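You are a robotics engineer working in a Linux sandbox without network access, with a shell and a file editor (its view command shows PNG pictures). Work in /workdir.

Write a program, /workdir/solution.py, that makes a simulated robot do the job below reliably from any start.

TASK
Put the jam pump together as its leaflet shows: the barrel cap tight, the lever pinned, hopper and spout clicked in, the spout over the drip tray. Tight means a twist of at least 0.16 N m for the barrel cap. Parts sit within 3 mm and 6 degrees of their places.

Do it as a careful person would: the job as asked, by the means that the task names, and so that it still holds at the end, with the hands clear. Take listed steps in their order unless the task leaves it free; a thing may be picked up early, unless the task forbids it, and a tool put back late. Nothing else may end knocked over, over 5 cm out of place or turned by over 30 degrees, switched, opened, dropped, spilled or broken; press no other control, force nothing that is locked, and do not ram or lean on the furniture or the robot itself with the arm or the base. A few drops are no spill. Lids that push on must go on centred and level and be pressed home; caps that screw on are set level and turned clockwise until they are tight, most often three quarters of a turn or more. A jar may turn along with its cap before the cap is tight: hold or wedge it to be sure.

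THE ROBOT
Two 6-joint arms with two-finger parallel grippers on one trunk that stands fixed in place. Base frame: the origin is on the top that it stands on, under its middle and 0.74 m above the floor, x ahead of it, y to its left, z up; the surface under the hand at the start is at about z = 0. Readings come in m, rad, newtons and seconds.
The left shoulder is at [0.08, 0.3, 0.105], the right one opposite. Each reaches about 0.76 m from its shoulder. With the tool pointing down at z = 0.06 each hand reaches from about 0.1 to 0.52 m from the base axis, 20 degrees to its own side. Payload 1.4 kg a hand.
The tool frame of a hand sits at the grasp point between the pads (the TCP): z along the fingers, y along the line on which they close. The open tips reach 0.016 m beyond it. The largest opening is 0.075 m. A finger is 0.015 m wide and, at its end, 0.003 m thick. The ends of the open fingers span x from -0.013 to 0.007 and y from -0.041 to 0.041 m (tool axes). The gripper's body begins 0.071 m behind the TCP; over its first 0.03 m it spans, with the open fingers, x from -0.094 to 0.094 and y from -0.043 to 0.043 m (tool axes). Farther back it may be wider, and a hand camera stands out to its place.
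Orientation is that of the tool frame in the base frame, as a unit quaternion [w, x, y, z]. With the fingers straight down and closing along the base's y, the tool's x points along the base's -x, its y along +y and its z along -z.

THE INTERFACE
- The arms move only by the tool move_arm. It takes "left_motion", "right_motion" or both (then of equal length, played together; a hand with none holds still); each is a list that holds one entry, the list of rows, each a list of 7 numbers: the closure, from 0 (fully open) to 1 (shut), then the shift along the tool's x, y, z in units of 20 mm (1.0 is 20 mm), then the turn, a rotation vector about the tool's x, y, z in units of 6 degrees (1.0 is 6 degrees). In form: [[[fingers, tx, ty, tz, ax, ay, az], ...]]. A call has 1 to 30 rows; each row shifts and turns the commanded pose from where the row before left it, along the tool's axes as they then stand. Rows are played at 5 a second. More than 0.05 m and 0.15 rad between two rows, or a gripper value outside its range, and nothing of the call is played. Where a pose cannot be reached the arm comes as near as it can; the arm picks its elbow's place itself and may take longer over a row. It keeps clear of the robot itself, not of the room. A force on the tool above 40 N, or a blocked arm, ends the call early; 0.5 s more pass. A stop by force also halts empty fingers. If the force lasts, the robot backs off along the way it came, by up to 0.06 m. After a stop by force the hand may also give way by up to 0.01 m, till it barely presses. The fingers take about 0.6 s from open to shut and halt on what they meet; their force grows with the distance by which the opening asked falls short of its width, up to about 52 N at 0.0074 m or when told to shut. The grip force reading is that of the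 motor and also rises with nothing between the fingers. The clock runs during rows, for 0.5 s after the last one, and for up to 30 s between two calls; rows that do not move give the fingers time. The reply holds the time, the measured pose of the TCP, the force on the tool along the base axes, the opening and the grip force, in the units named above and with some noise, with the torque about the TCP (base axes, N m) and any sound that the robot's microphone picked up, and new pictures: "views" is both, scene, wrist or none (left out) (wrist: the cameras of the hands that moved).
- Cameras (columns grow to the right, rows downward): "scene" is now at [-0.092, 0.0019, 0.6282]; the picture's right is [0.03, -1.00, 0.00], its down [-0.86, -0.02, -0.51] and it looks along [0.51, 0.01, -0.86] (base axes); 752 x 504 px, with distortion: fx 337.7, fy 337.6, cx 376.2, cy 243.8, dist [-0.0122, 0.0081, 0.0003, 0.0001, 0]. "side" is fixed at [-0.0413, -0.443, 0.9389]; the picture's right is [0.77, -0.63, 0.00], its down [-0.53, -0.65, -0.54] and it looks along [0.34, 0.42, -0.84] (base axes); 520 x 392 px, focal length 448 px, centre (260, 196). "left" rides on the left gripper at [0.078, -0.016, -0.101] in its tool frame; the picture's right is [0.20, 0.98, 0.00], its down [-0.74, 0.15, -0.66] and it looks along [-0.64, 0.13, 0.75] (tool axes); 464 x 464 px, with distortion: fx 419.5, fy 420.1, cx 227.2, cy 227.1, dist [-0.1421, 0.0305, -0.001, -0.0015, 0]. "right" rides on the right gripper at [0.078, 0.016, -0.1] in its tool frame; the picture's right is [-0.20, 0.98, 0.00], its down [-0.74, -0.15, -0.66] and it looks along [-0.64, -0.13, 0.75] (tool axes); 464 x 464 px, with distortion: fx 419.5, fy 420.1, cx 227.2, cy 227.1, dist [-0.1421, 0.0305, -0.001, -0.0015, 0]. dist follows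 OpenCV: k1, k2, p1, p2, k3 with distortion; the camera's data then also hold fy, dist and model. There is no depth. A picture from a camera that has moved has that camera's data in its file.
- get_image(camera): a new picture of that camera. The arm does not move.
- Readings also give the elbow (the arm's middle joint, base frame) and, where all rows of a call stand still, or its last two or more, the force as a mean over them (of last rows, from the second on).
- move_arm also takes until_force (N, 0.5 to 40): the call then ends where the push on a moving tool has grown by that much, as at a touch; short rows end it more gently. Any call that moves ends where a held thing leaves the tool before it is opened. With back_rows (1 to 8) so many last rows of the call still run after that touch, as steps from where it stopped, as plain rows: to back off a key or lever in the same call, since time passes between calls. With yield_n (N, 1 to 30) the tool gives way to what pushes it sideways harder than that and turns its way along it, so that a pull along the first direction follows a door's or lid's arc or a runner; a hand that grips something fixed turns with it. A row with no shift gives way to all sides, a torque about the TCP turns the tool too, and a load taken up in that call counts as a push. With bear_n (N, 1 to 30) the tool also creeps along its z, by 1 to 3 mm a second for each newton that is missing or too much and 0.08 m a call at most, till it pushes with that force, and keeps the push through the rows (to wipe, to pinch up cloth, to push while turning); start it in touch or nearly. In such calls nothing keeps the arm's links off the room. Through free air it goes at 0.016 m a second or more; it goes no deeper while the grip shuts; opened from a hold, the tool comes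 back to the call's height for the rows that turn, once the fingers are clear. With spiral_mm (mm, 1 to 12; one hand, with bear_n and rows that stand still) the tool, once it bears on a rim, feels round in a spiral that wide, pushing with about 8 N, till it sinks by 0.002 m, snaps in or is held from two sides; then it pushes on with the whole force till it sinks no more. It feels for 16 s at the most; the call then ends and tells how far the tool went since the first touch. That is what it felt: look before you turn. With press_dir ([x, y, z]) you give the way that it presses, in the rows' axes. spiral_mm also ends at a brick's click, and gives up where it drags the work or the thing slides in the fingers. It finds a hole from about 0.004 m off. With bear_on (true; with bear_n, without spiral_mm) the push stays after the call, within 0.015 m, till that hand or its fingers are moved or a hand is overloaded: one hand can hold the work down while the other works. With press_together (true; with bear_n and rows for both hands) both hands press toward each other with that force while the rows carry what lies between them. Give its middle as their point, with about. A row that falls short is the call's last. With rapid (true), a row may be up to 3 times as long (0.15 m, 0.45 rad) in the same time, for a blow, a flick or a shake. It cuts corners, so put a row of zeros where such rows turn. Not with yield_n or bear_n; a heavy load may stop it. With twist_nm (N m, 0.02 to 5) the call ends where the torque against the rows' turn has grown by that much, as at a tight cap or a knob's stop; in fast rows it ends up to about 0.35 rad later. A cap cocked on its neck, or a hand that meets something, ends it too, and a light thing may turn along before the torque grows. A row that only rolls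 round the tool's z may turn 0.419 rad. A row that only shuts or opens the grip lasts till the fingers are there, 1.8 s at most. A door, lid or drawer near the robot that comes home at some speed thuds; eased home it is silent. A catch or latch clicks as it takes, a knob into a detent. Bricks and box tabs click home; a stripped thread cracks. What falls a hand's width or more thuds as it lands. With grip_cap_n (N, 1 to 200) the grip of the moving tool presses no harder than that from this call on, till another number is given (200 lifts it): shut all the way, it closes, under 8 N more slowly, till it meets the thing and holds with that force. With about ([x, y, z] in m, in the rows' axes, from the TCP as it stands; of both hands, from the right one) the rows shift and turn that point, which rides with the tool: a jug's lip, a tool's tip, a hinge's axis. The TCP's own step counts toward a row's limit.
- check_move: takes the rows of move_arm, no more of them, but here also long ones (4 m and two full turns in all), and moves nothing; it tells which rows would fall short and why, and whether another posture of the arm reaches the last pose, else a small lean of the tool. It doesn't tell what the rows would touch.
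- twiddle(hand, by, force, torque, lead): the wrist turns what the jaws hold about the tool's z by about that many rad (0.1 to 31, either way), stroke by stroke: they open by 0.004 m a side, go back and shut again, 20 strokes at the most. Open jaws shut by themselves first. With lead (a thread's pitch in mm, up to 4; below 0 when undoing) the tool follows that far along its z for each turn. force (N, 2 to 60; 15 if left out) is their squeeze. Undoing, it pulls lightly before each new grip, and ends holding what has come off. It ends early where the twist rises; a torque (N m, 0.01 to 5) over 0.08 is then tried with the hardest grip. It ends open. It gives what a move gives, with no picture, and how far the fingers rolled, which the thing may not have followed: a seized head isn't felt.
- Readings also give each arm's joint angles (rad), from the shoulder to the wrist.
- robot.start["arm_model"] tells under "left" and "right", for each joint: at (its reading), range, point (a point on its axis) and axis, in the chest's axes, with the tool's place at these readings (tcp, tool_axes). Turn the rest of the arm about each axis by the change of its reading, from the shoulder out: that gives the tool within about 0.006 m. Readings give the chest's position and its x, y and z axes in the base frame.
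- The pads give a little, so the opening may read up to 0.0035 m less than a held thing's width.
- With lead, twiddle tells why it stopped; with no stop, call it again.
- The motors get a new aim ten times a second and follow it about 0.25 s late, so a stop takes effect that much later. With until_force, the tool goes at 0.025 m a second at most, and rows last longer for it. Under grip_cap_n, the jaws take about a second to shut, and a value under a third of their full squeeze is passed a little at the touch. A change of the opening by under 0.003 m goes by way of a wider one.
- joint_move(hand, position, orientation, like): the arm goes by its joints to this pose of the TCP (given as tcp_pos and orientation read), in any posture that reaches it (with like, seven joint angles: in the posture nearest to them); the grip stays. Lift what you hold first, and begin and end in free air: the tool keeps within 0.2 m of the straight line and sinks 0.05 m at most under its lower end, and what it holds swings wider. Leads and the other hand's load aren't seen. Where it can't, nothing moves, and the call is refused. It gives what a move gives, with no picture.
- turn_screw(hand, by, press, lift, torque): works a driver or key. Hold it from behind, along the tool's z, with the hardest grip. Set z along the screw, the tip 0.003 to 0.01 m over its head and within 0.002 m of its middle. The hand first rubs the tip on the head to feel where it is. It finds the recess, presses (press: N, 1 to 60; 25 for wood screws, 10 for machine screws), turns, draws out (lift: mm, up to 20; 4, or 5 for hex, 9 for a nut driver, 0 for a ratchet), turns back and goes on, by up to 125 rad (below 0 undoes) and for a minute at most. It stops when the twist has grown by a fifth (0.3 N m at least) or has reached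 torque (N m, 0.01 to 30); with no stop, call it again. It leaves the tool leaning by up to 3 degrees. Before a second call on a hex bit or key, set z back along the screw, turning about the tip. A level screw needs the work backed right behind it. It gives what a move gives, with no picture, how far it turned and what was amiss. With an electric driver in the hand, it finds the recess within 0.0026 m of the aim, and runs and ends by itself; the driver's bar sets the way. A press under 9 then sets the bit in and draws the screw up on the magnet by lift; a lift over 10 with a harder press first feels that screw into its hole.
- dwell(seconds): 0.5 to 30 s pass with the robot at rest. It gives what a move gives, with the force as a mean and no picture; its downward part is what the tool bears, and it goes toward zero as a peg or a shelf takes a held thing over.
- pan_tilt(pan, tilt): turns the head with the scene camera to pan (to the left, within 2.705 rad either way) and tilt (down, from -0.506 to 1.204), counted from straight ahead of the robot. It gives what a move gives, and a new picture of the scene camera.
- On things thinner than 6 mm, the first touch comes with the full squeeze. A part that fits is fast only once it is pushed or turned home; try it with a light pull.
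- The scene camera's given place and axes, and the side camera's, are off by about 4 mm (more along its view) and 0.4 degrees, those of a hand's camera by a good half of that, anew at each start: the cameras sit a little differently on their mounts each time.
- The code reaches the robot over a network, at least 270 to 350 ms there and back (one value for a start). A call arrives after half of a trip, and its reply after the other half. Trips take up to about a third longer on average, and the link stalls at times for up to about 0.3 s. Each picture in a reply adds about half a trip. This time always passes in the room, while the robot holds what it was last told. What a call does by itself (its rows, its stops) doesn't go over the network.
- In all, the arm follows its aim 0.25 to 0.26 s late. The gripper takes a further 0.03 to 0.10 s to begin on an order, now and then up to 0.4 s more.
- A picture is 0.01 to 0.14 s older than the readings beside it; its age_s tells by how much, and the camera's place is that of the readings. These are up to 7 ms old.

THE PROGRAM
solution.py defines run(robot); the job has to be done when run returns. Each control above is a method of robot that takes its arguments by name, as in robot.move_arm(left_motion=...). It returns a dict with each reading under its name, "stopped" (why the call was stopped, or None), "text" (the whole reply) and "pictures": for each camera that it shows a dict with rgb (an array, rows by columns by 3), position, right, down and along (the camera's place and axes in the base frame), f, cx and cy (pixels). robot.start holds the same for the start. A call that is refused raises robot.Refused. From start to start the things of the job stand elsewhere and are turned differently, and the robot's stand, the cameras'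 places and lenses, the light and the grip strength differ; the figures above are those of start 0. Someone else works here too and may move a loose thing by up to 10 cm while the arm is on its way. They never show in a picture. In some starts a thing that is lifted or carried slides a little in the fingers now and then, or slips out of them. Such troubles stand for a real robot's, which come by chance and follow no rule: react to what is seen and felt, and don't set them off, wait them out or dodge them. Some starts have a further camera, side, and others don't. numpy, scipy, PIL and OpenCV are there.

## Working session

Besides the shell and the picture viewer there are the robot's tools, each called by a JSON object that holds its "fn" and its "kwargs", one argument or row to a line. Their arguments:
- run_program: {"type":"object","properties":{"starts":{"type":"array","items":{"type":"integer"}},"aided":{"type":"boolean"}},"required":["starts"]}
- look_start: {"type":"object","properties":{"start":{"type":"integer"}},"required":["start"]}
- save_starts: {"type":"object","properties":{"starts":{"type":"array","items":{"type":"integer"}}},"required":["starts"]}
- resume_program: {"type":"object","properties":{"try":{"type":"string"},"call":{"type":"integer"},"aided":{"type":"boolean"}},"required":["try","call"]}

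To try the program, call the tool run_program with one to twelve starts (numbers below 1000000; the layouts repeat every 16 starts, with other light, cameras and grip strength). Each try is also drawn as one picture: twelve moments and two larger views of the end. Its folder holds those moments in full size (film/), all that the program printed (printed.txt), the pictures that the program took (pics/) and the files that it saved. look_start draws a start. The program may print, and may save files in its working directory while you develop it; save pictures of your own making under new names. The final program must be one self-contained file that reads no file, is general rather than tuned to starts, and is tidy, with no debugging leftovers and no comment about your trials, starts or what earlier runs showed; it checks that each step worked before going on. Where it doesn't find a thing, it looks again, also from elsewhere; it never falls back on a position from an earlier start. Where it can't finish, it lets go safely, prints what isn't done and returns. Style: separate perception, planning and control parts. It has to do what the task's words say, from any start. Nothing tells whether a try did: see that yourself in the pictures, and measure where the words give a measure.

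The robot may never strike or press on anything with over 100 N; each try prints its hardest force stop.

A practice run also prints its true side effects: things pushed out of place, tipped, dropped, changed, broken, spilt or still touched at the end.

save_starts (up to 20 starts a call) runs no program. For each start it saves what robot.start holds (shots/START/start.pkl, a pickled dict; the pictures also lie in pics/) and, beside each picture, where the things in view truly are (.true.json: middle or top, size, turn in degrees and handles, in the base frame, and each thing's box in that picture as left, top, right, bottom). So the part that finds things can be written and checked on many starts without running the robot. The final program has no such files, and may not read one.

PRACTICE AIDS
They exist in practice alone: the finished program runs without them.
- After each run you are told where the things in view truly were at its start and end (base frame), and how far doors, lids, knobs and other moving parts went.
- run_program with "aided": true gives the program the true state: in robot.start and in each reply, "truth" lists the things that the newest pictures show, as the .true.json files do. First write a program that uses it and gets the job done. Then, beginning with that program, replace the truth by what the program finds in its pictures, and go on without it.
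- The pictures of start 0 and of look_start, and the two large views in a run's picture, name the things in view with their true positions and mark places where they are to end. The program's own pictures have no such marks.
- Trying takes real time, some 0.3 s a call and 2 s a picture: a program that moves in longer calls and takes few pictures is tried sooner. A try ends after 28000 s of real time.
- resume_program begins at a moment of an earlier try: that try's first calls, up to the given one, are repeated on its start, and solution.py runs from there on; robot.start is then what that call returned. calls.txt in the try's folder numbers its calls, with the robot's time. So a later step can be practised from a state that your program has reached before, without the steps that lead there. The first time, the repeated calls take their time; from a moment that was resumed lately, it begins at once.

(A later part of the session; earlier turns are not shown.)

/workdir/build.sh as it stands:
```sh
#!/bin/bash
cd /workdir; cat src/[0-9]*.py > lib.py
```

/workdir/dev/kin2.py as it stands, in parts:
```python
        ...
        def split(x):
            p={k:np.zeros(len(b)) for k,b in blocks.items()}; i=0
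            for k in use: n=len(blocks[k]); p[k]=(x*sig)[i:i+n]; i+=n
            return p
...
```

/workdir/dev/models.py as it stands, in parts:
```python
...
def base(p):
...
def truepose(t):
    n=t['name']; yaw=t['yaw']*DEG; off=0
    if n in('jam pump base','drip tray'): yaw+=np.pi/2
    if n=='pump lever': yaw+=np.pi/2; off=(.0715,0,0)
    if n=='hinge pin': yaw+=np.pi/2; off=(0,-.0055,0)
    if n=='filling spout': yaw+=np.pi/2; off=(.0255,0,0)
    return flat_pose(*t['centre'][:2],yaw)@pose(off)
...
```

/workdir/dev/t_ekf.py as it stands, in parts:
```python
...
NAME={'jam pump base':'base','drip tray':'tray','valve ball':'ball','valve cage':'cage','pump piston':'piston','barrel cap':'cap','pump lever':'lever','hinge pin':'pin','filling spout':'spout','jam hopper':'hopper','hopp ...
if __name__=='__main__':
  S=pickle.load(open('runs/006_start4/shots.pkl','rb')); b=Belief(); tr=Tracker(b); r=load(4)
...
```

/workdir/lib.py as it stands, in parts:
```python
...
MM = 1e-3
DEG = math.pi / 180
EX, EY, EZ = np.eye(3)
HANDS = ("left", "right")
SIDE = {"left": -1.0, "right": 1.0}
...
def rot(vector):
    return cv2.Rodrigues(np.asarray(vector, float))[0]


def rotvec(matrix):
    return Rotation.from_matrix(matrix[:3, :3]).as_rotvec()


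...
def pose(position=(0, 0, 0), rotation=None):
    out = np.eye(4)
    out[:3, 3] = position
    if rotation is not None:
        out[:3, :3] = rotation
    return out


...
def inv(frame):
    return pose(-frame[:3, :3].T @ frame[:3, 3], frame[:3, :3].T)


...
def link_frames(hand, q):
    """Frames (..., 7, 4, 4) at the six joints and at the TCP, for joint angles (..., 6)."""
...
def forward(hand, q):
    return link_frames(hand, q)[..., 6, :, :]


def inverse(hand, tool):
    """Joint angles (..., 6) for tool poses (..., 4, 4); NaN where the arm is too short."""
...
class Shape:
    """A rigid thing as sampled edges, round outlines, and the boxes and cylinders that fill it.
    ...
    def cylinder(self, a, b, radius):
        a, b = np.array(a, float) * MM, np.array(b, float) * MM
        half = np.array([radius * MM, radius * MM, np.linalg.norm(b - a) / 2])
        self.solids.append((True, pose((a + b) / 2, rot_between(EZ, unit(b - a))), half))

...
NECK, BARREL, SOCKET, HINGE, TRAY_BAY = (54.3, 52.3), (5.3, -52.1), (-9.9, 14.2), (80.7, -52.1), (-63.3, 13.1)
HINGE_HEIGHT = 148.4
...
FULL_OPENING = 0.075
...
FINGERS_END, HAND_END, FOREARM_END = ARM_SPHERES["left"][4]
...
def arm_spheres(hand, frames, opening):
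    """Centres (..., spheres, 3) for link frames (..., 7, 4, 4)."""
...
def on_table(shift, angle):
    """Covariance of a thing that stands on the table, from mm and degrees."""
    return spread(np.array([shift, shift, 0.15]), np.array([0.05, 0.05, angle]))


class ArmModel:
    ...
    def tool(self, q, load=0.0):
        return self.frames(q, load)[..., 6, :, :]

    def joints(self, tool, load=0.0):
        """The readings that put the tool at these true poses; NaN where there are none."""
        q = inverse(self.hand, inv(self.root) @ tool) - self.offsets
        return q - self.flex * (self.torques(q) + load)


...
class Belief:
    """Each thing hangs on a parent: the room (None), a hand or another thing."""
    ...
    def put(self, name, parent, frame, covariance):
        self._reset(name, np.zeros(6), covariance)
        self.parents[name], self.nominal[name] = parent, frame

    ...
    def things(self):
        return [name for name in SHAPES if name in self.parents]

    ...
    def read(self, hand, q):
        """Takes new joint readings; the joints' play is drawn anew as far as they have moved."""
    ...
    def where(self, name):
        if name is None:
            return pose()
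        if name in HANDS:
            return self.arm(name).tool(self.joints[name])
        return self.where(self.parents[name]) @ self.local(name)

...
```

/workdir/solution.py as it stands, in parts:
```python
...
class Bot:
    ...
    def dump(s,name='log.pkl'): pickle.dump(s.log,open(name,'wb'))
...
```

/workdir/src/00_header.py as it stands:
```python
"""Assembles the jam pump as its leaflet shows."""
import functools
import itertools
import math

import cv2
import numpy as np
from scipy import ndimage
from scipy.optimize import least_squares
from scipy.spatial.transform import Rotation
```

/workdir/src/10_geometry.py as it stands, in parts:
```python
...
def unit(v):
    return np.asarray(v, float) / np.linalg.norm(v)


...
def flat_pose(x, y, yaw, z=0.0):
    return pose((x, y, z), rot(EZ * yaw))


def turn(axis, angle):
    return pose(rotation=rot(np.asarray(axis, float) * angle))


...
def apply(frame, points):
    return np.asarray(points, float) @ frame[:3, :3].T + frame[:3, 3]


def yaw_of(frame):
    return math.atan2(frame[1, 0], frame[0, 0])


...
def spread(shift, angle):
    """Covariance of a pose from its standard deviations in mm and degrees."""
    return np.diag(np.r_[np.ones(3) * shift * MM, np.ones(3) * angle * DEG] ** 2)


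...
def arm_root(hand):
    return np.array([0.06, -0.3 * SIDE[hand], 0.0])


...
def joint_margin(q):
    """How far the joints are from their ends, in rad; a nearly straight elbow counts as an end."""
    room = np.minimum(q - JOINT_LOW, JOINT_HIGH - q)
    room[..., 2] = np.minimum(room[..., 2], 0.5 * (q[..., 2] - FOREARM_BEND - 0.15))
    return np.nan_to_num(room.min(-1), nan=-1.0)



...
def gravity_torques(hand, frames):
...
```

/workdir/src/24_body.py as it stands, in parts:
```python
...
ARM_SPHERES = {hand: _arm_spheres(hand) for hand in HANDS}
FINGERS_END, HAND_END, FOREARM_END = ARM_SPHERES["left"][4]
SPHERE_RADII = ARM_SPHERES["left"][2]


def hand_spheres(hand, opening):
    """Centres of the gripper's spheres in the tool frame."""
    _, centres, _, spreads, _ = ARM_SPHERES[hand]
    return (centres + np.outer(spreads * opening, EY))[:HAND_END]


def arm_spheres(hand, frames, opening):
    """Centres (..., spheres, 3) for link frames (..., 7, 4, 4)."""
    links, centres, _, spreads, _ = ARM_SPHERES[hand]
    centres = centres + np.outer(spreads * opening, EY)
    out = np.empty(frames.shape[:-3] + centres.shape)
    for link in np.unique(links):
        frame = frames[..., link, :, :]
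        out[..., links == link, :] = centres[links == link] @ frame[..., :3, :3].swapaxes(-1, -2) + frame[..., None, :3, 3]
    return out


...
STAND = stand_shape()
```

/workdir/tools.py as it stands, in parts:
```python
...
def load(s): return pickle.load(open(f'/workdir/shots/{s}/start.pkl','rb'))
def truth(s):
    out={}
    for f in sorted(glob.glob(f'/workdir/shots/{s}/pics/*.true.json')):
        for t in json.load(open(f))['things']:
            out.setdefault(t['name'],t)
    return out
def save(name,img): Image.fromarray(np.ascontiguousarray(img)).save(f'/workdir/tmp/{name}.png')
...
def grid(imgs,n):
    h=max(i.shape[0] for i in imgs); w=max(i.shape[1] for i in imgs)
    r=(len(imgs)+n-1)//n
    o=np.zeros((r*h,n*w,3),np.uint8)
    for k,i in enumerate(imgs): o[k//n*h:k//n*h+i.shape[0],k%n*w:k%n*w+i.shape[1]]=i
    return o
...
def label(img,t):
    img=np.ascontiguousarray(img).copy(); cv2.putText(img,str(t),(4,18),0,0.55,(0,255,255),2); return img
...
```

```bash
cd /workdir && cat > dev/exp_sag.py <<'E'

import pickle
def qof(r,h): return np.delete(r[h+'_joint angles'],2)-[0,0,0,0,np.pi/2,0]
def run(robot):
    L=[]; r=robot.start
    z=[[[0,0,0,0,0,0,0]]*2]
    r=robot.move_arm(left_motion=z,right_motion=z)
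    for h in HANDS:
        print(h,robot.start[h+'_tcp_pos'],r[h+'_tcp_pos'],r[h+'_orientation'])
        r=robot.move_arm(**{h+'_motion':[[[0,0,0,-1,0,-1,0]]*3+[[0]*7]]})
        p,o=r[h+'_tcp_pos'],r[h+'_orientation']
        r=robot.joint_move(hand=h,position=p,orientation=o)
        print(p,o,'->',r[h+'_tcp_pos'],r[h+'_orientation'],r['t'],r['text'][-200:] if h=='left' else '')
        cmd=pose(p,Rotation.from_quat(np.roll(o,-1)).as_matrix()); aim=inverse(h,cmd); rng=np.random.default_rng(1)
        for k in range(24):
            while True:
                g=np.array([rng.uniform(-.3,.5),rng.uniform(-.8,.6),rng.uniform(.8,2),rng.uniform(-.3,1.2),rng.uniform(-.6,.6),rng.uniform(-1.5,1.5)])
                qs=np.linspace(aim,g,30); c=arm_spheres(h,link_frames(h,qs),.075)[:,:HAND_END]
                if c[5:,:,2].min()>.13 and c[-1,:,2].min()>.2 and c[...,0].max()<.48 and c[...,0].min()>.17 and (-SIDE[h]*c[...,1]).min()>.05: break
            n=2
            while True:
                T=forward(h,np.linspace(aim,g,n)); d=[inv(a)@b for a,b in zip(T,T[1:])]; rows=[[0,*(x[:3,3]/.02),*(rotvec(x)/(6*DEG))] for x in d]
                if max(np.linalg.norm(x[:3,3]) for x in d)<.045 and max(np.linalg.norm(rotvec(x)) for x in d)<.14: break
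                n+=1
            rows=[[float(v) for v in x] for x in rows]
            for i in range(0,len(rows),30): r=robot.move_arm(**{h+'_motion':[rows[i:i+30]]})
            q1=qof(r,h); t=r['text']
            r=robot.move_arm(**{h+'_motion':z}); 
            L.append((h,aim,g,q1,qof(r,h),r['stopped'],'reach' in t)); aim=g
    pickle.dump(L,open('log.pkl','wb'))
E
cat lib.py dev/exp_sag.py > solution.py
```

```text
(no output)
```

{"fn": "run_program", "kwargs": {
  "starts": [2,4],
  "aided": true
}}

```text
start 2: the program ran to its end; ended at 208 s after 101 calls; force stops 0; side effects: none; picture: runs/010_start2/film.png
truly, at the start (base frame, m): jam pump base middle [0.36, 0.02, 0.083], turned -90.0 degrees; drip tray middle [0.227, 0.309, 0.009], turned 31.0 degrees; valve ball middle [0.475, 0.222, 0.008], turned -146.0 degrees; valve cage middle [0.181, 0.059, 0.015], turned 73.0 degrees; pump piston middle [0.166, -0.144, 0.04], turned 157.0 degrees; pump lever middle [0.486, -0.075, 0.009], turned -176.0 degrees; hinge pin middle [0.213, -0.064, 0.01], turned -92.0 degrees; hopper lid middle [0.488, 0.321, 0.017], turned 58.0 degrees; barrel cap middle [0.331, -0.188, 0.009], turned 4.0 degrees; filling spout middle [0.433, -0.161, 0.021], turned 9.0 degrees; jam hopper middle [0.396, 0.189, 0.052], turned -86.0 degrees; sliding lid middle [0.364, 0.446, 0.014], turned -90.0 degrees; sliding lid middle [0.264, 0.446, 0.014], turned -90.0 degrees; sliding lid middle [0.364, 0.542, 0.014], turned -90.0 degrees; sliding lid middle [0.264, 0.542, 0.014], turned -90.0 degrees; leaflet middle [0.629, 0.02, 0.133], turned -90.0 degrees
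truly, at the end (base frame, m): jam pump base middle [0.36, 0.02, 0.083], turned -90.0 degrees; drip tray middle [0.227, 0.309, 0.009], turned 31.0 degrees; valve ball middle [0.475, 0.222, 0.008], turned -146.0 degrees; valve cage middle [0.181, 0.059, 0.015], turned 73.0 degrees; pump piston middle [0.166, -0.144, 0.04], turned 157.0 degrees; pump lever middle [0.486, -0.075, 0.009], turned -176.0 degrees; hinge pin middle [0.213, -0.064, 0.01], turned -92.0 degrees; hopper lid middle [0.488, 0.321, 0.017], turned 58.0 degrees; barrel cap middle [0.331, -0.188, 0.009], turned 4.0 degrees; filling spout middle [0.433, -0.161, 0.021], turned 9.0 degrees; jam hopper middle [0.396, 0.189, 0.052], turned -86.0 degrees
left [0.3949, 0.2973, 0.1142] [0.3949, 0.2972, 0.1142] [-0.017, -0.001, 1.0, -0.001]
[0.3907, 0.2969, 0.1741] [0.139, 0.0, 0.99, -0.002] -> [0.3906, 0.2973, 0.1743] [0.139, -0.001, 0.99, -0.002] 3.7 .0, 1.283, 1.428, 1.566, 0.009]
right_elbow: [0.1969, -0.299, 0.3419]
chest position: [-0.0, -0.0, 0.1052]
chest axes: [[1.0, 0.0, 0.0], [0.0, 1.0, 0.0], [0.0, 0.0, 1.0]]
head pan, tilt: [0.33, 1.058]
right [0.3978, -0.2968, 0.1205] [0.3979, -0.2967, 0.1205] [-0.014, 0.001, 1.0, 0.003]
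[0.3934, -0.2976, 0.1795] [0.141, 0.001, 0.99, 0.004] -> [0.3936, -0.2972, 0.1794] [0.141, 0.0, 0.99, 0.005] 107.1

start 4: the program ran to its end; ended at 220 s after 101 calls; force stops 0; side effects: none; picture: runs/010_start4/film.png
truly, at the start (base frame, m): jam pump base middle [0.36, 0.02, 0.083], turned -90.0 degrees; drip tray middle [0.103, -0.054, 0.009], turned -92.0 degrees; valve ball middle [0.212, 0.084, 0.008], turned 40.0 degrees; valve cage middle [0.225, 0.342, 0.015], turned 75.0 degrees; pump piston middle [0.358, -0.135, 0.04], turned -102.0 degrees; pump lever middle [0.487, -0.081, 0.009], turned -1.0 degrees; hinge pin middle [0.195, -0.186, 0.01], turned -119.0 degrees; hopper lid middle [0.381, 0.331, 0.017], turned -164.0 degrees; barrel cap middle [0.38, -0.262, 0.009], turned 63.0 degrees; filling spout middle [0.15, 0.168, 0.021], turned 139.0 degrees; jam hopper middle [0.462, 0.187, 0.052], turned 171.0 degrees; sliding lid middle [0.364, 0.446, 0.014], turned -90.0 degrees; sliding lid middle [0.264, 0.446, 0.014], turned -90.0 degrees; sliding lid middle [0.364, 0.542, 0.014], turned -90.0 degrees; sliding lid middle [0.264, 0.542, 0.014], turned -90.0 degrees; leaflet middle [0.629, 0.02, 0.133], turned -90.0 degrees
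truly, at the end (base frame, m): jam pump base middle [0.36, 0.02, 0.083], turned -90.0 degrees; drip tray middle [0.103, -0.054, 0.009], turned -92.0 degrees; valve ball middle [0.212, 0.084, 0.008], turned 40.0 degrees; valve cage middle [0.225, 0.342, 0.015], turned 75.0 degrees; pump piston middle [0.358, -0.135, 0.04], turned -102.0 degrees; pump lever middle [0.487, -0.081, 0.009], turned -1.0 degrees; hinge pin middle [0.195, -0.186, 0.01], turned -119.0 degrees; hopper lid middle [0.381, 0.331, 0.017], turned -164.0 degrees; barrel cap middle [0.38, -0.262, 0.009], turned 63.0 degrees; filling spout middle [0.15, 0.168, 0.021], turned 139.0 degrees; jam hopper middle [0.462, 0.187, 0.052], turned 171.0 degrees
left [0.3978, 0.297, 0.1268] [0.3978, 0.2968, 0.1268] [-0.01, 0.001, 1.0, -0.002]
[0.3922, 0.2964, 0.1858] [0.146, 0.002, 0.989, -0.002] -> [0.3921, 0.2967, 0.1854] [0.145, 0.001, 0.989, -0.002] 4.2 55, 1.447, 1.567, 0.009]
right_elbow: [0.197, -0.299, 0.3419]
chest position: [-0.0001, -0.0001, 0.1049]
chest axes: [[1.0, 0.0, 0.0], [0.0, 1.0, 0.0], [0.0, 0.0, 1.0]]
head pan, tilt: [-0.031, 1.033]
right [0.3995, -0.2971, 0.1274] [0.3994, -0.297, 0.1273] [-0.008, 0.001, 1.0, 0.002]
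[0.3952, -0.2966, 0.1865] [0.149, 0.001, 0.989, 0.001] -> [0.3957, -0.2978, 0.1865] [0.149, 0.002, 0.989, 0.002] 113.3
```

```bash
cd /workdir && cat > /tmp/a.py <<'E'
import sys; sys.path.insert(0,'/workdir')
from dev.models import *
for f in ('runs/010_start2','runs/010_start4'):
  L=pickle.load(open(f+'/log.pkl','rb'))
  for h in HANDS:
    l=[x for x in L if x[0]==h]; print(f,h,[x[5:] for x in l if x[5] or x[6]])
    a=np.array([x[1] for x in l]); g=np.array([x[2] for x in l]); q1=np.array([x[3] for x in l]); q2=np.array([x[4] for x in l])
    tau=gravity_torques(h,link_frames(h,g)); e=(g-q2)/DEG; s=np.sign(g-a)
    print(' creep',np.abs(q2-q1).mean(0)/DEG,np.abs(q2-q1).max(0)/DEG)
    for j in range(6):
        A=np.c_[np.ones(len(l)),s[:,j],tau[:,j]-tau[:,j].mean()]; c=np.linalg.lstsq(A,e[:,j],rcond=None)[0]; print('  ',j,c,'res',(e[:,j]-A@c).std().round(3),'tau',tau[:,j].std().round(2))
E
python /tmp/a.py
```

```text
runs/010_start2 left []
 creep [0.07 0.02 0.04 0.03 0.07 0.03] [0.23 0.11 0.23 0.23 0.29 0.11]
   0 [0.08 0.17 0.  ] res 0.2 tau 0.0
   1 [-0.09  0.02  0.02] res 0.185 tau 1.27
   2 [ 0.05  0.09 -0.1 ] res 0.324 tau 0.8
   3 [-0.    0.14 -0.26] res 0.242 tau 0.13
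   4 [ 0.11 -0.02 -0.12] res 0.218 tau 0.06
   5 [ 0.04  0.1  -0.  ] res 0.127 tau 0.0
runs/010_start2 right []
 creep [0.05 0.03 0.04 0.03 0.05 0.05] [0.11 0.17 0.23 0.29 0.11 0.11]
   0 [-0.04  0.12  0.  ] res 0.329 tau 0.0
   1 [-0.16  0.15 -0.06] res 0.23 tau 1.27
   2 [0.17 0.12 0.11] res 0.411 tau 0.8
   3 [-0.09  0.17  0.18] res 0.293 tau 0.13
   4 [-0.04  0.15  0.75] res 0.347 tau 0.06
   5 [ 0.06  0.11 -0.  ] res 0.186 tau 0.0
runs/010_start4 left []
 creep [0.05 0.01 0.03 0.03 0.04 0.03] [0.17 0.11 0.23 0.11 0.11 0.11]
   0 [-0.02  0.15  0.  ] res 0.228 tau 0.0
   1 [-0.1   0.18 -0.06] res 0.16 tau 1.27
   2 [0.05 0.05 0.12] res 0.288 tau 0.8
   3 [0.03 0.17 0.07] res 0.253 tau 0.13
   4 [ 0.03  0.04 -1.15] res 0.235 tau 0.06
   5 [ 0.08  0.12 -0.  ] res 0.13 tau 0.0
runs/010_start4 right []
 creep [0.08 0.02 0.07 0.04 0.06 0.03] [0.17 0.23 0.29 0.23 0.4  0.4 ]
   0 [-0.    0.14  0.  ] res 0.119 tau 0.0
   1 [0.01 0.15 0.01] res 0.135 tau 1.27
   2 [-0.07  0.07  0.09] res 0.291 tau 0.8
   3 [ 0.12  0.25 -0.1 ] res 0.26 tau 0.13
   4 [ 0.03  0.15 -0.06] res 0.201 tau 0.06
   5 [ 0.06  0.1  -0.  ] res 0.117 tau 0.0
```

```bash
cd /workdir
df -h /workdir | tail -1; python - <<'E'
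import pickle
r=pickle.load(open('/workdir/shots/0/start.pkl','rb'))
print({k:(v if k!='rgb' else v.shape) for k,v in r['pictures']['left'].items()})
print(list(r))
E
ls runs/007_start4/pics | head -5
cat > src/40_room.py <<'E'
# ======================================================================================
# Planning, part 1: clearances and paths
# ======================================================================================

FAR = 0.085
TRAVEL_CLEARANCE = np.array([0.022, 0.028, 0.02])  # fingers and load, rest of the arm, the robot itself
PARKED = np.array([0.0, -0.5, 1.3, 1.05, 0.0, 0.0])


def surroundings_shape():
    """What bounds the bench, in the leaflet's frame: the wall behind it and the next bench's board."""
    s = Shape()
    s.box(175, 400, -1500, 1500, 0, 1500)
    s.solids.append((False, pose((0.051, 0.9, 0.1325), rot(EY * math.atan2(97, 263))), np.array([0.003, 0.5, 0.141])))
    return s


def side_wall_shape():
    """The limit of the bench to the right of the pump."""
    s = Shape()
    s.box(-1000, 1000, -900, -585, 0, 1500)
    return s


SURROUNDINGS, SIDE_WALL = surroundings_shape(), side_wall_shape()


def resting_arm_shape(frames):
    s = Shape()
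    shoulder, elbow, wrist, hand, tip = (frames[k, :3, 3] / MM for k in (1, 2, 3, 5, 6))
    for a, b, radius in ((shoulder * (1, 1, 0), shoulder + 50 * EZ, 60), (shoulder, elbow, 55), (elbow, wrist, 75),
                         (wrist, hand, 90), (hand, tip, 115)):
        s.cylinder(a - 25 * unit(b - a), b + 25 * unit(b - a), radius)
    return s


class Room:
    """A snapshot of everything that one arm has to keep clear of."""

    def __init__(self, belief, hand, clutter):
        self.hand, self.model, self.bodies = hand, belief.arm(hand), {}
        other = OTHER[hand]
        self.add("other arm", resting_arm_shape(belief.arm(other).frames(belief.joints[other])), pose())
        for name in belief.things():
            if belief.parents[name] != hand:
                self.add(name, SHAPES[name], belief.where(name))
        if "leaflet" in self.bodies:
            self.add("surroundings", SURROUNDINGS, belief.where("leaflet"))
        if "base" in self.bodies:
            self.add("side wall", SIDE_WALL, pose(belief.where("base")[:3, 3]))
        for k, (shape, frame) in enumerate(clutter):
            self.add(k, shape, frame)

    def add(self, name, shape, frame):
        corners = apply(frame, list(itertools.product(*np.transpose(shape.bounds))))
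        self.bodies[name] = shape, inv(frame), corners.min(0) - FAR, corners.max(0) + FAR

    def distance(self, points, skip=()):
        """How far points (..., 3) are from the nearest body, up to FAR."""
        flat = points.reshape(-1, 3)
        out, (x, y, z) = np.full(len(flat), FAR), np.ascontiguousarray(flat.T)
        for name, (shape, back, low, high) in self.bodies.items():
            near = np.flatnonzero((z < high[2]) & (y > low[1]) & (y < high[1]) & (x > low[0]) & (x < high[0]))
            if len(near) and name not in skip:
                out[near] = np.minimum(out[near], shape.distance(apply(back, flat[near])))
        return out.reshape(points.shape[:-1])

    def own_clearance(self, q, opening):
        """The gap between the hand and the robot's own body, as the robot reckons it."""
        frames = link_frames(self.hand, q)
        centres = arm_spheres(self.hand, frames, opening)
        hand, lower = centres[:, OUTER_SPHERES], centres[:, FOREARM_END:]
        gaps = np.linalg.norm(hand[:, :, None] - lower[:, None], axis=-1) - SPHERE_RADII[FOREARM_END:]
        to_stand = STAND.distance(centres[:, FINGERS_END:FOREARM_END].reshape(-1, 3)).reshape(len(q), -1)
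        swing = np.c_[np.cos(q[:, 0]), np.sin(SIDE[self.hand] * q[:, 0])]
        wrist_out = ((frames[:, 5, :2, 3] - arm_root(self.hand)[:2]) * swing).sum(1)
        return np.min([(gaps.min(2) - SPHERE_RADII[OUTER_SPHERES]).min(1), wrist_out - 0.025,
                       (to_stand - SPHERE_RADII[FINGERS_END:FOREARM_END]).min(1)], 0)

    def clearances(self, q, opening, load=None, skip=(), low=False):
        """For each posture the gaps left to the fingers and their load, to the rest of the arm, and to the robot.

        load holds points in the tool frame. With low, the fingers may come down to the table and touch what is
        named in skip.
        """
        frames = self.model.frames(q)
        centres = arm_spheres(self.hand, frames, opening)
        tips, radii = centres[:, :FINGERS_END], SPHERE_RADII[:FINGERS_END]
        if load is not None:
            carried = load @ frames[:, 6, :3, :3].swapaxes(1, 2) + frames[:, 6, None, :3, 3]
            tips, radii = np.concatenate([tips, carried], 1), np.r_[radii, np.zeros(len(load))]
        fingers = np.minimum(self.distance(tips, skip), STAND.distance(tips.reshape(-1, 3)).reshape(len(q), -1))
        fingers = fingers if low else np.minimum(fingers, tips[..., 2])
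        rest = centres[:, FINGERS_END:-3]
        rest = np.minimum(self.distance(rest), rest[..., 2]) - SPHERE_RADII[FINGERS_END:-3]
        return np.c_[(fingers - radii).min(1), rest.min(1), self.own_clearance(q, opening)]


def sweep(hand, a, b, step):
    """Postures from a to b, such that no part of the hand moves much more than step between two of them."""
    probes = arm_spheres(hand, link_frames(hand, np.linspace(a, b, 9)), 0.0)[:, OUTER_SPHERES]
    length = np.linalg.norm(np.diff(probes, axis=0), axis=-1).max() * 8
    return np.linspace(a, b, int(length / step) + 2)


class PathFinder:
    """Straight joint moves from one posture to another; the ends may be tighter than the way between them."""

    WEIGHTS = np.array([1.0, 1.0, 1.0, 0.6, 0.5, 0.3])

    def __init__(self, room, start, goal, opening, load):
        self.room, self.opening, self.load = room, opening, load
        self.ends = np.array([start, goal])
        self.end_places = self._places(self.ends)
        self.end_gaps = room.clearances(self.ends, opening, load)
        self.random = np.random.default_rng(0)

    def _places(self, q):
        return arm_spheres(self.room.hand, link_frames(self.room.hand, q), 0.0)[:, OUTER_SPHERES]

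    def _fine(self, q):
        away = np.linalg.norm(self._places(q)[:, None] - self.end_places, axis=-1).max(-1)
        needed = np.minimum((self.end_gaps - 3 * MM + 0.12 * away[..., None]).min(1), TRAVEL_CLEARANCE)
        return (self.room.clearances(q, self.opening, self.load) >= needed).all(1)

    def _free(self, a, b):
        q = sweep(self.room.hand, a, b, 0.015)
        return self._fine(q[::4]).all() and self._fine(q).all()

    def _length(self, a, b):
        return np.linalg.norm((a - b) * self.WEIGHTS, axis=-1)

    def _waypoints(self, scatter):
        """Free postures round the way, with the arm more or less drawn up."""
        share, raised = self.random.uniform(0, 1, (2, 120, 1))
        share = np.clip(2 * share - 0.5, 0, 1)
        q = self.ends[0] + share * (self.ends[1] - self.ends[0])
        q[:, 1:4] += raised ** 2 * (PARKED[1:4] - q[:, 1:4])
        q += self.random.normal(size=q.shape) * scatter * self.random.uniform(0, 1, (len(q), 1)) / self.WEIGHTS ** 0.5
        q = q[joint_margin(q) > 0.08]
        return q[self._fine(q)] if len(q) else q

    def find(self):
        """The waypoints after the start, or None: the shortest way through a lazily checked road map."""
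        nodes, state = self.ends, np.zeros((2, 2))
        for scatter in (0.15, 0.3, 0.5, 0.8, None):
            for _ in range(60):
                lengths = self._length(nodes[:, None], nodes[None])
                costs = np.where(state < 0, 0, lengths + np.where(state > 0, 0.1, 0.3 + 0.3 * lengths))
                before = csgraph.dijkstra(costs, indices=1, return_predecessors=True)[1]
                way = [0]
                while way[-1] not in (1, -9999):
                    way.append(before[way[-1]])
                if way[-1] != 1:
                    break
                for a, b in zip(way, way[1:]):
                    if state[a, b] == 0:
                        state[a, b] = state[b, a] = 1 if self._free(nodes[a], nodes[b]) else -1
                    if state[a, b] < 0:
                        break
                else:
                    return list(nodes[way[1:]])
            if scatter:
                nodes = np.r_[nodes, self._waypoints(scatter)]
                state = np.pad(state, (0, len(nodes) - len(state)))
        return None


E
python - <<'E'
import re
s=open('/workdir/src/24_body.py').read()
s=s.replace('''SPHERE_RADII = ARM_SPHERES["left"][2]
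''','''SPHERE_RADII = ARM_SPHERES["left"][2]
OUTER_SPHERES = np.r_[0:FINGERS_END:7, FINGERS_END:HAND_END]
''')
a=s.index('def hand_spheres'); b=s.index('def arm_spheres')
s=s[:a]+s[b:]
open('/workdir/src/24_body.py','w').write(s)
s=open('/workdir/src/00_header.py').read()
s=s.replace('from scipy.optimize import least_squares\n','from scipy.sparse import csgraph\n').replace('import functools','import dataclasses\nimport functools')
open('/workdir/src/00_header.py','w').write(s)
E
grep -n "least_squares" dev/*.py | head
```

```text
/dev/vda        252G  1.7G   80G   3% /
{'position': array([0.3214, 0.2818, 0.2214]), 'right': array([-0.2033,  0.9791,  0.0012]), 'down': array([0.7571, 0.1564, 0.6343]), 'along': array([ 0.6209,  0.1299, -0.773 ]), 'f': 419.5, 'cx': 227.2, 'cy': 227.1, 'fy': 420.1, 'dist': array([-0.1421,  0.0305, -0.001 , -0.0015,  0.    ]), 'model': 'radial', 'age_s': 0.034, 'rgb': (464, 464, 3)}
['stopped', 'text', 't', 'left_tcp_pos', 'left_orientation', 'left_contact_force', 'left_ft_torque', 'left_width', 'left_grasp_force', 'left_joint angles', 'left_elbow', 'right_tcp_pos', 'right_orientation', 'right_contact_force', 'right_ft_torque', 'right_width', 'right_grasp_force', 'right_joint angles', 'right_elbow', 'chest position', 'chest axes', 'head pan, tilt', 'pictures', 'arm_model']
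000_left.json
000_left.png
000_right.json
000_right.png
000_scene.json
dev/ba0.py:4:from scipy.optimize import least_squares
dev/ba0.py:32:s=least_squares(res,np.r_[np.tile([0,0,.05],len(names)),np.zeros(6*len(ids))],x_scale=.01,loss='soft_l1')
dev/kincal.py:36:        s=least_squares(res,np.zeros(31),loss='soft_l1',x_scale='jac',max_nfev=30); e=s.fun[:6*len(Dd)].reshape(-1,6)*[1,1,1,.3,.3,.3]
```

```bash
cd /workdir && cat > src/42_steps.py <<'E'
# ======================================================================================
# Planning, part 2: the leaflet's steps, and the grasps that serve for them
# ======================================================================================

DOWN = np.diag([-1.0, 1.0, -1.0])
PITCHES = np.arange(-20, 46, 5) * DEG
STANDOFF = 0.045


def turns_about(axis, point=(0, 0, 0), count=24):
    middle = pose(np.array(point) * MM)
    return np.array([middle @ turn(axis, 2 * math.pi * k / count) @ inv(middle) for k in range(count)])


ROUND, HALF_TURN, FIXED = turns_about(EZ), turns_about(EZ, count=2), turns_about(EZ, count=1)


def grasps(point, floor, azimuths=(0,)):
    """Tool poses in a part's frame: the fingers point at point and end at the height floor (mm, degrees)."""
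    out = []
    for azimuth, pitch in itertools.product(azimuths, PITCHES):
        axes = rot(EZ * azimuth * DEG) @ rot(-EY * pitch) @ DOWN
        height = floor + 16 * math.cos(pitch) + 7 * abs(math.sin(pitch))
        out.append(pose((point + axes[:, 2] * (height - point[2]) / axes[2, 2]) * MM, axes))
    return out


def seat(place, height):
    return pose(np.array([*place, height]) * MM)


@dataclasses.dataclass
class Step:
    """How one part is held and where it goes; lengths in m, forces in N."""
    name: str
    goal: np.ndarray           # its pose in the base's frame
    entry: float               # how far before the goal it is still free of the pump
    grasps: list
    width: float               # its width between the pads
    turns: np.ndarray          # the turns that leave it as it lies
    goal_turns: np.ndarray     # the turns that it may have at the goal
    squeeze: float = 20.0
    push: float = 5.0
    spare: float = 0.024       # how much wider than the part the fingers come down
    way: tuple = (0, 0, -1)    # the direction in which it goes in
    tip: tuple = (0, 0, 0)     # the point of it that meets the pump
    hollow: float = 0.0        # how far the fingers follow it into an opening

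    @property
    def wide(self):
        return min(self.width + self.spare, FULL_OPENING)

    @property
    def loose(self):
        return self.width + (0.004 if self.hollow else 0.009)


STEPS = [
    Step("tray", seat(TRAY_BAY, 10), 0.012, grasps((0, 47.6, 11), 5, (0, 180)) + grasps((25.6, 0, 11), 5, (90, -90)),
         0.0012, HALF_TURN, HALF_TURN, spare=0.016),
    Step("ball", seat(NECK, 84), 0.016, grasps((0, 0, 8), 3), 0.016, ROUND, ROUND, squeeze=10, push=0, hollow=0.009),
    Step("cage", seat(NECK, 85.5), 0.011, grasps((0, 0, 22), 12), 0.0118, ROUND, ROUND),
    Step("piston", seat(BARREL, 59), 0.057, grasps((0, 0, 70), 59), 0.0099, ROUND, ROUND, squeeze=30, push=10),
    Step("cap", seat(BARREL, 97), 0.036, grasps((0, 0, 10), 3), 0.0494, ROUND, ROUND),
    Step("lever", seat(HINGE, 139.4), 0.030, grasps((-55, 0, 10), 3, (0, 180)), 0.0117, FIXED, FIXED, squeeze=35,
         tip=(-0.01, 0, 0)),
    Step("pin", seat((HINGE[0], -65.8), HINGE_HEIGHT - 9.5), 0.038, grasps((0, -13, 9.5), 2.5, (90, -90)), 0.0205,
         FIXED, turns_about(EY, (0, 0, 9.5), 36), squeeze=30, push=14, way=(0, 1, 0), tip=(0, 0.02, 0.0095)),
    Step("spout", seat(SOCKET, 59.5), 0.019, grasps((0, 0, 30), 19, (0, 15, -15, 180, 165, -165)), 0.0218, FIXED, FIXED,
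         squeeze=45, push=30),
    Step("hopper", seat(NECK, 76.1), 0.020, grasps((0, 45, 96), 86, (0, 180)), 0.0042, ROUND, ROUND, squeeze=52, push=25,
         spare=0.014),
    Step("lid", seat(NECK, 172.6), 0.012, grasps((0, 0, 28), 17), 0.0214, ROUND, ROUND, squeeze=25, push=10),
]
STEP = {step.name: step for step in STEPS}


def lines(tools, direction, distances):
    """Poses (tools, distances, 4, 4) that lie so far along a direction from each tool pose."""
    out = np.repeat(tools[:, None], len(distances), 1)
    out[..., :3, 3] += np.outer(distances, direction)
    return out


class GraspPlanner:
    """Rates ways of taking and placing a part with one hand; a rating above 0 is feasible, above 1 easy."""

    LEAST = np.array([0.0005, 0.007, 0.014])
    AMPLE = np.array([0.008, 0.03, 0.04])

    def __init__(self, room, step):
        self.room, self.step = room, step

    def rate(self, line, opening, load=None, low=True):
        q = self.room.model.joints(line)
        rating = np.full(len(line), -1.0)
        margin = (joint_margin(q).min(1) - 0.06) / 0.3
        able = margin > 0
        if able.any():
            gaps = self.room.clearances(q[able].reshape(-1, 6), opening, load, (self.step.name,), low)
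            gaps = gaps.reshape(able.sum(), -1, 3).min(1)
            shares = np.minimum(np.c_[(gaps - self.LEAST) / (self.AMPLE - self.LEAST), margin[able]], 1)
            ease = shares.mean(1) - 0.15 * np.abs(q[able, 0, 4:]).sum(1)
            rating[able] = shares.min(1) * (1 + 0.5 * np.maximum(ease, 0))
        return rating

    def rate_picks(self, tools):
        return self.rate(lines(tools, EZ, (0, 0.015, 0.03, STANDOFF + 0.01)), self.step.wide)

    def rate_places(self, tools, way):
        step = self.step
        back = step.hollow + np.array([0, 0.3, 0.6, 1.0]) * (step.entry + 0.03)
        return self.rate(lines(tools, -way, back), step.loose)

    def _best(self, frame, turns, grasps, rate):
        """For each grasp the best rating over the part's turns, and the tool pose that has it."""
        tools = frame @ turns[None] @ np.array(grasps)[:, None]
        ratings = rate(tools.reshape(-1, 4, 4)).reshape(tools.shape[:2])
        return ratings.max(1), tools[np.arange(len(tools)), ratings.argmax(1)]

    def picks(self, lying, grasps=None):
        return self._best(lying, self.step.turns, grasps or self.step.grasps, self.rate_picks)

    def places(self, base, grasps=None):
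        way = base[:3, :3] @ self.step.way
        return self._best(base @ self.step.goal, self.step.goal_turns, grasps or self.step.grasps,
                          lambda tools: self.rate_places(tools, way))


def joint_rating(pick, place):
    return np.minimum(pick, place) + 0.25 * np.where(np.minimum(pick, place) > 0, np.maximum(pick, place), 0)


E
./build.sh; cat > dev/t_plan.py <<'E'
import sys,time; sys.path.insert(0,'/workdir')
from dev.t_ekf import *
def world(s):
    T=truth(s); b=Belief()
    for n,t in T.items():
        if n in NAME: b.put(NAME[n],None,truepose(t),on_table(1,1))
    t=T['leaflet']; b.put('leaflet',None,flat_pose(*t['centre'][:2],(t['yaw']+90)*DEG)@pose((-.0965,0,0)),on_table(1,1))
    for h in HANDS: b.read(h,PARKED.copy())
    return b
def desc(tool,base=np.eye(4)):
    R=base[:3,:3].T@tool[:3,:3]; y=R[:,1]; az=math.atan2(-y[0],y[1]); z=rot(-EZ*az)@R[:,2]
    return '%4d/%3d%s'%(round(az/DEG),round(math.atan2(z[0],-z[2])/DEG),'' if abs(y[2])<.02 else '/%d'%round(math.asin(y[2])/DEG))
if __name__=='__main__':
  for s in map(int,sys.argv[1:] or range(16)):
    b=world(s); base=b.where('base'); out=[]; t=time.time()
    for st in STEPS:
        best=None; info=[]
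        for h in HANDS:
            g=GraspPlanner(Room(b,h,[]),st); (p,pt),(l,lt)=g.picks(b.where(st.name)),g.places(base); r=joint_rating(p,l); k=r.argmax()
            info.append('%.1f/%.1f'%(p.max(),l.max()))
            if best is None or r[k]>best[0]: best=(r[k],h,p[k],l[k],desc(pt[k]),desc(lt[k],base))
        if best[0]<float(os.environ.get('TH',.6)): print(s,'%-7s %.2f %-5s pick %.2f place %.2f %s -> %s'%(st.name,*best),info)
        b.put(st.name,'base',st.goal,spread(1,1))
    print(s,'%.1fs'%(time.time()-t))
E
TH=9 python dev/t_plan.py 0; python dev/t_plan.py
```

```text
0 tray    1.27 right pick 1.38 place 0.93   10/ 25 ->   90/ 25 ['1.5/1.0', '1.4/0.9']
0 ball    1.17 left  pick 1.30 place 0.84  -77/ 30 ->  -45/ 30 ['1.3/0.9', '-0.6/0.9']
0 cage    1.26 left  pick 1.31 place 0.93   65/ 20 ->  -45/ 20 ['1.4/0.9', '-1.0/0.9']
0 piston  1.87 right pick 1.50 place 1.49   67/ 35 ->   30/ 35 ['1.5/1.5', '1.5/1.5']
0 cap     1.79 right pick 1.42 place 1.49  -31/ 25 ->   30/ 25 ['0.9/1.5', '1.5/1.5']
0 lever   -1.00 left  pick -1.00 place -1.00 -170/-20 ->    0/-20 ['-1.0/0.4', '1.5/1.4']
0 pin     1.23 right pick 1.36 place 0.90  -84/-15 ->  -90/-38/70 ['1.5/0.2', '1.4/0.9']
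0 spout   -0.45 left  pick -0.29 place -0.45 -114/ -5 -> -165/ -5 ['0.3/1.0', '-0.5/1.0']
0 hopper  1.86 left  pick 1.49 place 1.50  -36/ 35 ->  -45/ 35 ['1.5/1.5', '1.5/1.4']
0 lid     1.86 left  pick 1.48 place 1.49   11/ 40 ->  -45/ 40 ['1.5/1.5', '-1.0/0.9']
0 1.0s
0 lever   -1.00 left  pick -1.00 place -1.00 -170/-20 ->    0/-20 ['-1.0/0.4', '1.5/1.4']
0 spout   -0.45 left  pick -0.29 place -0.45 -114/ -5 -> -165/ -5 ['0.3/1.0', '-0.5/1.0']
0 0.9s
1 lever   -1.00 left  pick -1.00 place -1.00  149/-20 ->    0/-20 ['0.2/1.2', '1.5/1.4']
1 1.0s
2 lever   -1.00 left  pick -1.00 place -1.00  -86/-20 ->    0/-20 ['-1.0/1.2', '-0.0/1.4']
2 0.9s
3 spout   -0.16 left  pick -0.16 place 0.22   40/  5 ->  -15/  5 ['0.5/1.1', '-1.0/0.2']
3 1.0s
4 lever   0.55 right pick 0.20 place 1.41   89/ 45 ->    0/ 45 ['-1.0/1.2', '0.2/1.4']
4 pin     0.27 left  pick 0.63 place 0.12 -119/ 25 ->  -90/ 28/30 ['1.4/0.4', '0.3/0.9']
4 0.9s
5 lever   0.26 right pick 0.17 place 0.35  103/ 25 ->    0/ 25 ['-1.0/-1.0', '1.3/1.4']
5 spout   -1.00 left  pick -1.00 place -1.00  160/-20 ->    0/-20 ['0.9/1.1', '-1.0/1.0']
5 0.9s
6 lever   -1.00 left  pick -1.00 place -1.00  102/-20 ->    0/-20 ['-1.0/-1.0', '1.4/1.5']
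6 1.0s
7 spout   -0.80 left  pick -0.80 place 0.28  -97/ 40 ->    0/ 40 ['-0.5/1.1', '-1.0/1.0']
7 lid     -0.07 right pick -0.07 place 0.86  111/ 45 ->   45/ 45 ['0.8/1.5', '-0.1/0.9']
7 0.9s
8 lever   -1.00 left  pick -1.00 place -1.00  140/-20 ->    0/-20 ['-1.0/-1.0', '-1.0/1.5']
8 0.9s
9 cage    0.52 left  pick 0.41 place 0.42   57/-20 ->   90/-20 ['0.5/0.9', '-1.0/0.9']
9 0.8s
10 cage    0.51 left  pick 0.54 place 0.38   73/-20 ->   75/-20 ['0.7/0.9', '-1.0/0.9']
10 lever   -1.00 left  pick -1.00 place -1.00  104/-20 ->    0/-20 ['-1.0/0.8', '0.8/1.4']
10 0.9s
11 ball    -0.38 right pick -0.38 place 0.87   91/ 45 ->   30/ 45 ['-0.3/0.9', '-0.4/0.9']
11 lever   -1.00 left  pick -1.00 place -1.00   96/-20 ->    0/-20 ['-1.0/-1.0', '1.4/1.5']
11 spout   -0.70 left  pick 1.37 place -0.70 -132/ 45 ->  -15/ 45 ['1.5/-0.7', '1.1/1.0']
11 0.9s
12 spout   -0.45 left  pick 0.13 place -0.45   32/-20 -> -165/-20 ['1.5/1.1', '-1.0/1.0']
12 1.0sTraceback (most recent call last):
  File "/workdir/dev/t_plan.py", line 15, in <module>
    b=world(s); base=b.where('base'); out=[]; t=time.time()
  File "/workdir/dev/t_plan.py", line 7, in world
    t=T['leaflet']; b.put('leaflet',None,flat_pose(*t['centre'][:2],(t['yaw']+90)*DEG)@pose((-.0965,0,0)),on_table(1,1))
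      ~^^^^^^^^^^^
KeyError: 'leaflet'
```

```bash
cd /workdir && python - <<'E'
s=open('dev/t_plan.py').read()
s=s.replace("t=T['leaflet'];","t=T.get('leaflet',dict(centre=[.5,.19],yaw=-90));")
open('dev/t_plan.py','w').write(s)
E
python dev/t_plan.py 13 14 15; cat > dev/t_why.py <<'E'
import sys; sys.path.insert(0,'/workdir')
from dev.t_plan import *
def why(s,name):
    b=world(s)
    for st in STEPS:
        if st.name==name: break
        b.put(st.name,'base',st.goal,spread(1,1))
    print(s,name,b.where(name)[:2,3]*1000,'leaflet',b.where('leaflet')[:2,3]*1000,yaw_of(b.where('leaflet'))/DEG)
    for h in HANDS:
        R=Room(b,h,[]); g=GraspPlanner(R,st); p,pt=g.picks(b.where(name))
        for k in np.argsort(-p)[:2]:
            q=R.model.joints(lines(pt[k:k+1],EZ,(0,.015,.03,.055)))[0]
            if np.isnan(q).any(): continue
            c=R.clearances(q,st.wide,None,(name,),True).min(0); cs=arm_spheres(h,R.model.frames(q),st.wide)
            near={n:(R.distance(cs,[m for m in R.bodies if m!=n])-SPHERE_RADII).min(0) for n in R.bodies if n!=name}
            print('  ',h,'%.2f'%p[k],desc(pt[k]),'jm %.2f'%joint_margin(q).min(),q[0],c*1000,[(n,int(v.argmin()),round(v.min()*1000)) for n,v in near.items() if v.min()<.015])
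for a in sys.argv[1:]: why(int(a.split(':')[0]),a.split(':')[1])
print(FINGERS_END,HAND_END,FOREARM_END)
E
python dev/t_why.py 0:spout 2:lever 4:lever 7:spout 11:ball 8:lever 3:spout 13:tray 13:lever 13:spout 9:cage
```

```text
13 tray    0.27 left  pick 0.20 place 0.31 -106/ 20 ->    0/ 20 ['1.4/0.9', '-0.2/1.0']
13 lever   -1.00 left  pick -1.00 place -1.00   81/-20 ->    0/-20 ['1.3/1.4', '-1.0/-1.0']
13 1.2s
14 lever   -0.69 left  pick -0.69 place 0.84  -90/ 45 ->    0/ 45 ['-0.7/0.8', '-1.0/1.4']
14 1.1s
15 lever   -1.00 left  pick -1.00 place -1.00  111/-20 ->    0/-20 ['-1.0/-1.0', '0.6/1.4']
15 spout   -1.00 left  pick -1.00 place -1.00 -161/-20 ->    0/-20 ['0.1/-1.0', '0.2/1.1']
15 1.0s
0 spout [139.05 225.82] leaflet [532.5  20. ] 0.0
   left 0.32 -114/-20 jm 0.14 [ 1.35 -0.21  2.48  1.14  0.21 -0.62] [19.03 37.   21.19] []
   left 0.12 -114/-15 jm 0.15 [ 1.29 -0.3   2.51  1.13  0.17 -0.68] [18.8  37.   16.53] []
   right -0.49   66/ 45 jm 0.55 [1.48 0.54 1.63 0.19 0.23 0.23] [-2.84 -3.17 61.52] [('other arm', 53, -3)]
2 lever [ 490.99 -146.33] leaflet [532.5  20. ] 0.0
   right -0.02   94/ 30 jm 0.32 [ 0.35  0.73  1.22  1.01 -0.5  -1.25] [ 15.62   6.56 138.21] [('base', 53, 11), ('leaflet', 65, 7)]
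   right -0.18   94/ 35 jm 0.35 [ 0.32  0.72  1.27  0.96 -0.59 -1.27] [ 19.79   3.58 141.1 ] [('leaflet', 65, 4)]
4 lever [488.25  -9.51] leaflet [532.5  20. ] 0.0
   left -1.00   89/-20 jm -0.07 [ 0.55  0.96  0.91  1.07 -0.3   2.13] [-16.96 -16.06 133.16] [('base', 39, -17), ('leaflet', 65, 6)]
   right 0.20   89/ 45 jm 0.45 [ 0.32  0.66  1.43  0.71 -0.74 -1.11] [ 12.51  10.7  154.  ] [('base', 32, 13), ('leaflet', 65, 11)]
   right -0.04  -91/ -5 jm 0.08 [ 0.39  0.79  1.14  1.16 -0.08  1.98] [  4.57   6.08 129.13] [('base', 9, 5), ('leaflet', 65, 6)]
7 spout [490.89 199.69] leaflet [531.5  42. ] 0.0
   left -0.54   83/-20 jm 0.15 [ 0.    0.74  1.25  1.18 -0.35  1.44] [ -3.54   4.15 128.65] [('hopper', 33, -4), ('leaflet', 19, 10)]
   left -0.80  -97/ 40 jm 0.08 [ 0.05  0.72  1.22  1.24 -0.7  -1.66] [ -5.47  -3.87 125.94] [('hopper', 16, -5), ('leaflet', 65, -4)]
11 ball [486.  -5.] leaflet [ 515.5 -182. ] 0.0
   left -0.27   76/-20 jm 0.10 [ 0.43  0.97  0.89  1.19 -0.35  1.77] [ -1.47   0.69 126.14] [('leaflet', 18, -1)]
   left -0.48 -104/ 45 jm 0.17 [ 0.44  0.92  0.97  1.05 -0.77 -1.3 ] [ -2.42  -3.96 136.48] [('hopper', 20, 4), ('leaflet', 65, -4)]
   right -0.38   91/ 45 jm 0.38 [ 0.43  0.74  1.31  0.69 -0.71 -1.01] [ -1.25  -1.37 154.55] [('base', 63, 10), ('hopper', 41, -1), ('leaflet', 65, -1)]
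   right -0.45   91/ 40 jm 0.33 [ 0.46  0.77  1.22  0.79 -0.62 -1.02] [ -2.81   0.48 149.69] [('base', 63, 10), ('hopper', 41, -3), ('leaflet', 65, 0)]
8 lever [ 556.23 -474.04] leaflet [ 483.51 -217.68] 1.0
   right -1.00  140/-20 jm -0.71 [-0.3   0.81  1.2   0.79  0.13 -2.77] [  6.12 -13.6  148.09] [('leaflet', 45, -14)]
   right -1.00  140/-15 jm -0.71 [-0.31  0.89  1.02  0.97  0.1  -2.77] [  8.75 -12.51 138.55] [('leaflet', 45, -13)]
3 spout [165.63 312.89] leaflet [532.5 120. ] 0.0
   left 0.51   55/-10 jm 0.18 [-0.46 -0.31  2.48  1.11 -0.08  0.49] [43.3  37.   25.01] []
   left 0.40   55/-15 jm 0.15 [-0.5  -0.21  2.45  1.13 -0.12  0.45] [43.35 37.   24.31] []
13 tray [-46. 234.] leaflet [403.5 190. ] 0.0
   left 1.44 -106/  0 jm 0.37 [ 2.62 -0.24  2.45  0.92 -0.    0.77] [59.73 37.   61.66] []
   left 1.35 -106/  5 jm 0.34 [ 2.68 -0.31  2.49  0.9   0.06  0.82] [65.45 37.   56.19] []
   right -0.22   74/ 40 jm 0.51 [1.76 0.59 1.56 0.33 0.29 0.37] [12.13  2.62 10.31] [('other arm', 65, 3)]
   right -0.61   74/ 45 jm 0.58 [1.77 0.54 1.68 0.17 0.33 0.35] [12.31  8.83  0.16] [('lever', 63, 9)]
13 lever [-72.81 139.62] leaflet [403.5 190. ] 0.0
   left 1.35  -99/ 40 jm 0.39 [ 2.33 -0.4   2.66  0.26  0.38  0.49] [46.05 28.71 40.73] []
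   left 0.89  -99/ 35 jm 0.47 [ 2.29 -0.34  2.58  0.34  0.31  0.48] [40.91 37.   30.54] []
13 spout [-45.45 508.5 ] leaflet [403.5 190. ] 0.0
   left 1.49  106/  0 jm 0.36 [-2.01  0.08  2.1   0.95  0.   -0.16] [72.5  37.   70.17] []
   left 1.49  106/  5 jm 0.43 [-2.02 -0.    2.17  0.88 -0.01 -0.17] [72.5  37.   59.54] []
9 cage [162. 306.] leaflet [509.74  86.73] -4.0
   left 0.49   57/-15 jm 0.18 [-0.49 -0.23  2.49  1.1  -0.13  0.49] [41.91 37.   23.85] []
   left 0.41   57/-20 jm 0.16 [-0.52 -0.13  2.46  1.12 -0.16  0.45] [41.94 37.   26.13] []
42 64 72
```

```bash
cd /workdir && python - <<'E'
from tools import *
ims=[label(load(s)['pictures']['scene']['rgb'][:380],s) for s in (8,11,7,14)]
save('a',grid(ims,2))
print([ (s,'side' in load(s)['pictures']) for s in range(16)])
E
```

```text
[(0, True), (1, True), (2, True), (3, True), (4, True), (5, True), (6, True), (7, True), (8, True), (9, True), (10, True), (11, True), (12, True), (13, True), (14, True), (15, True)]
```

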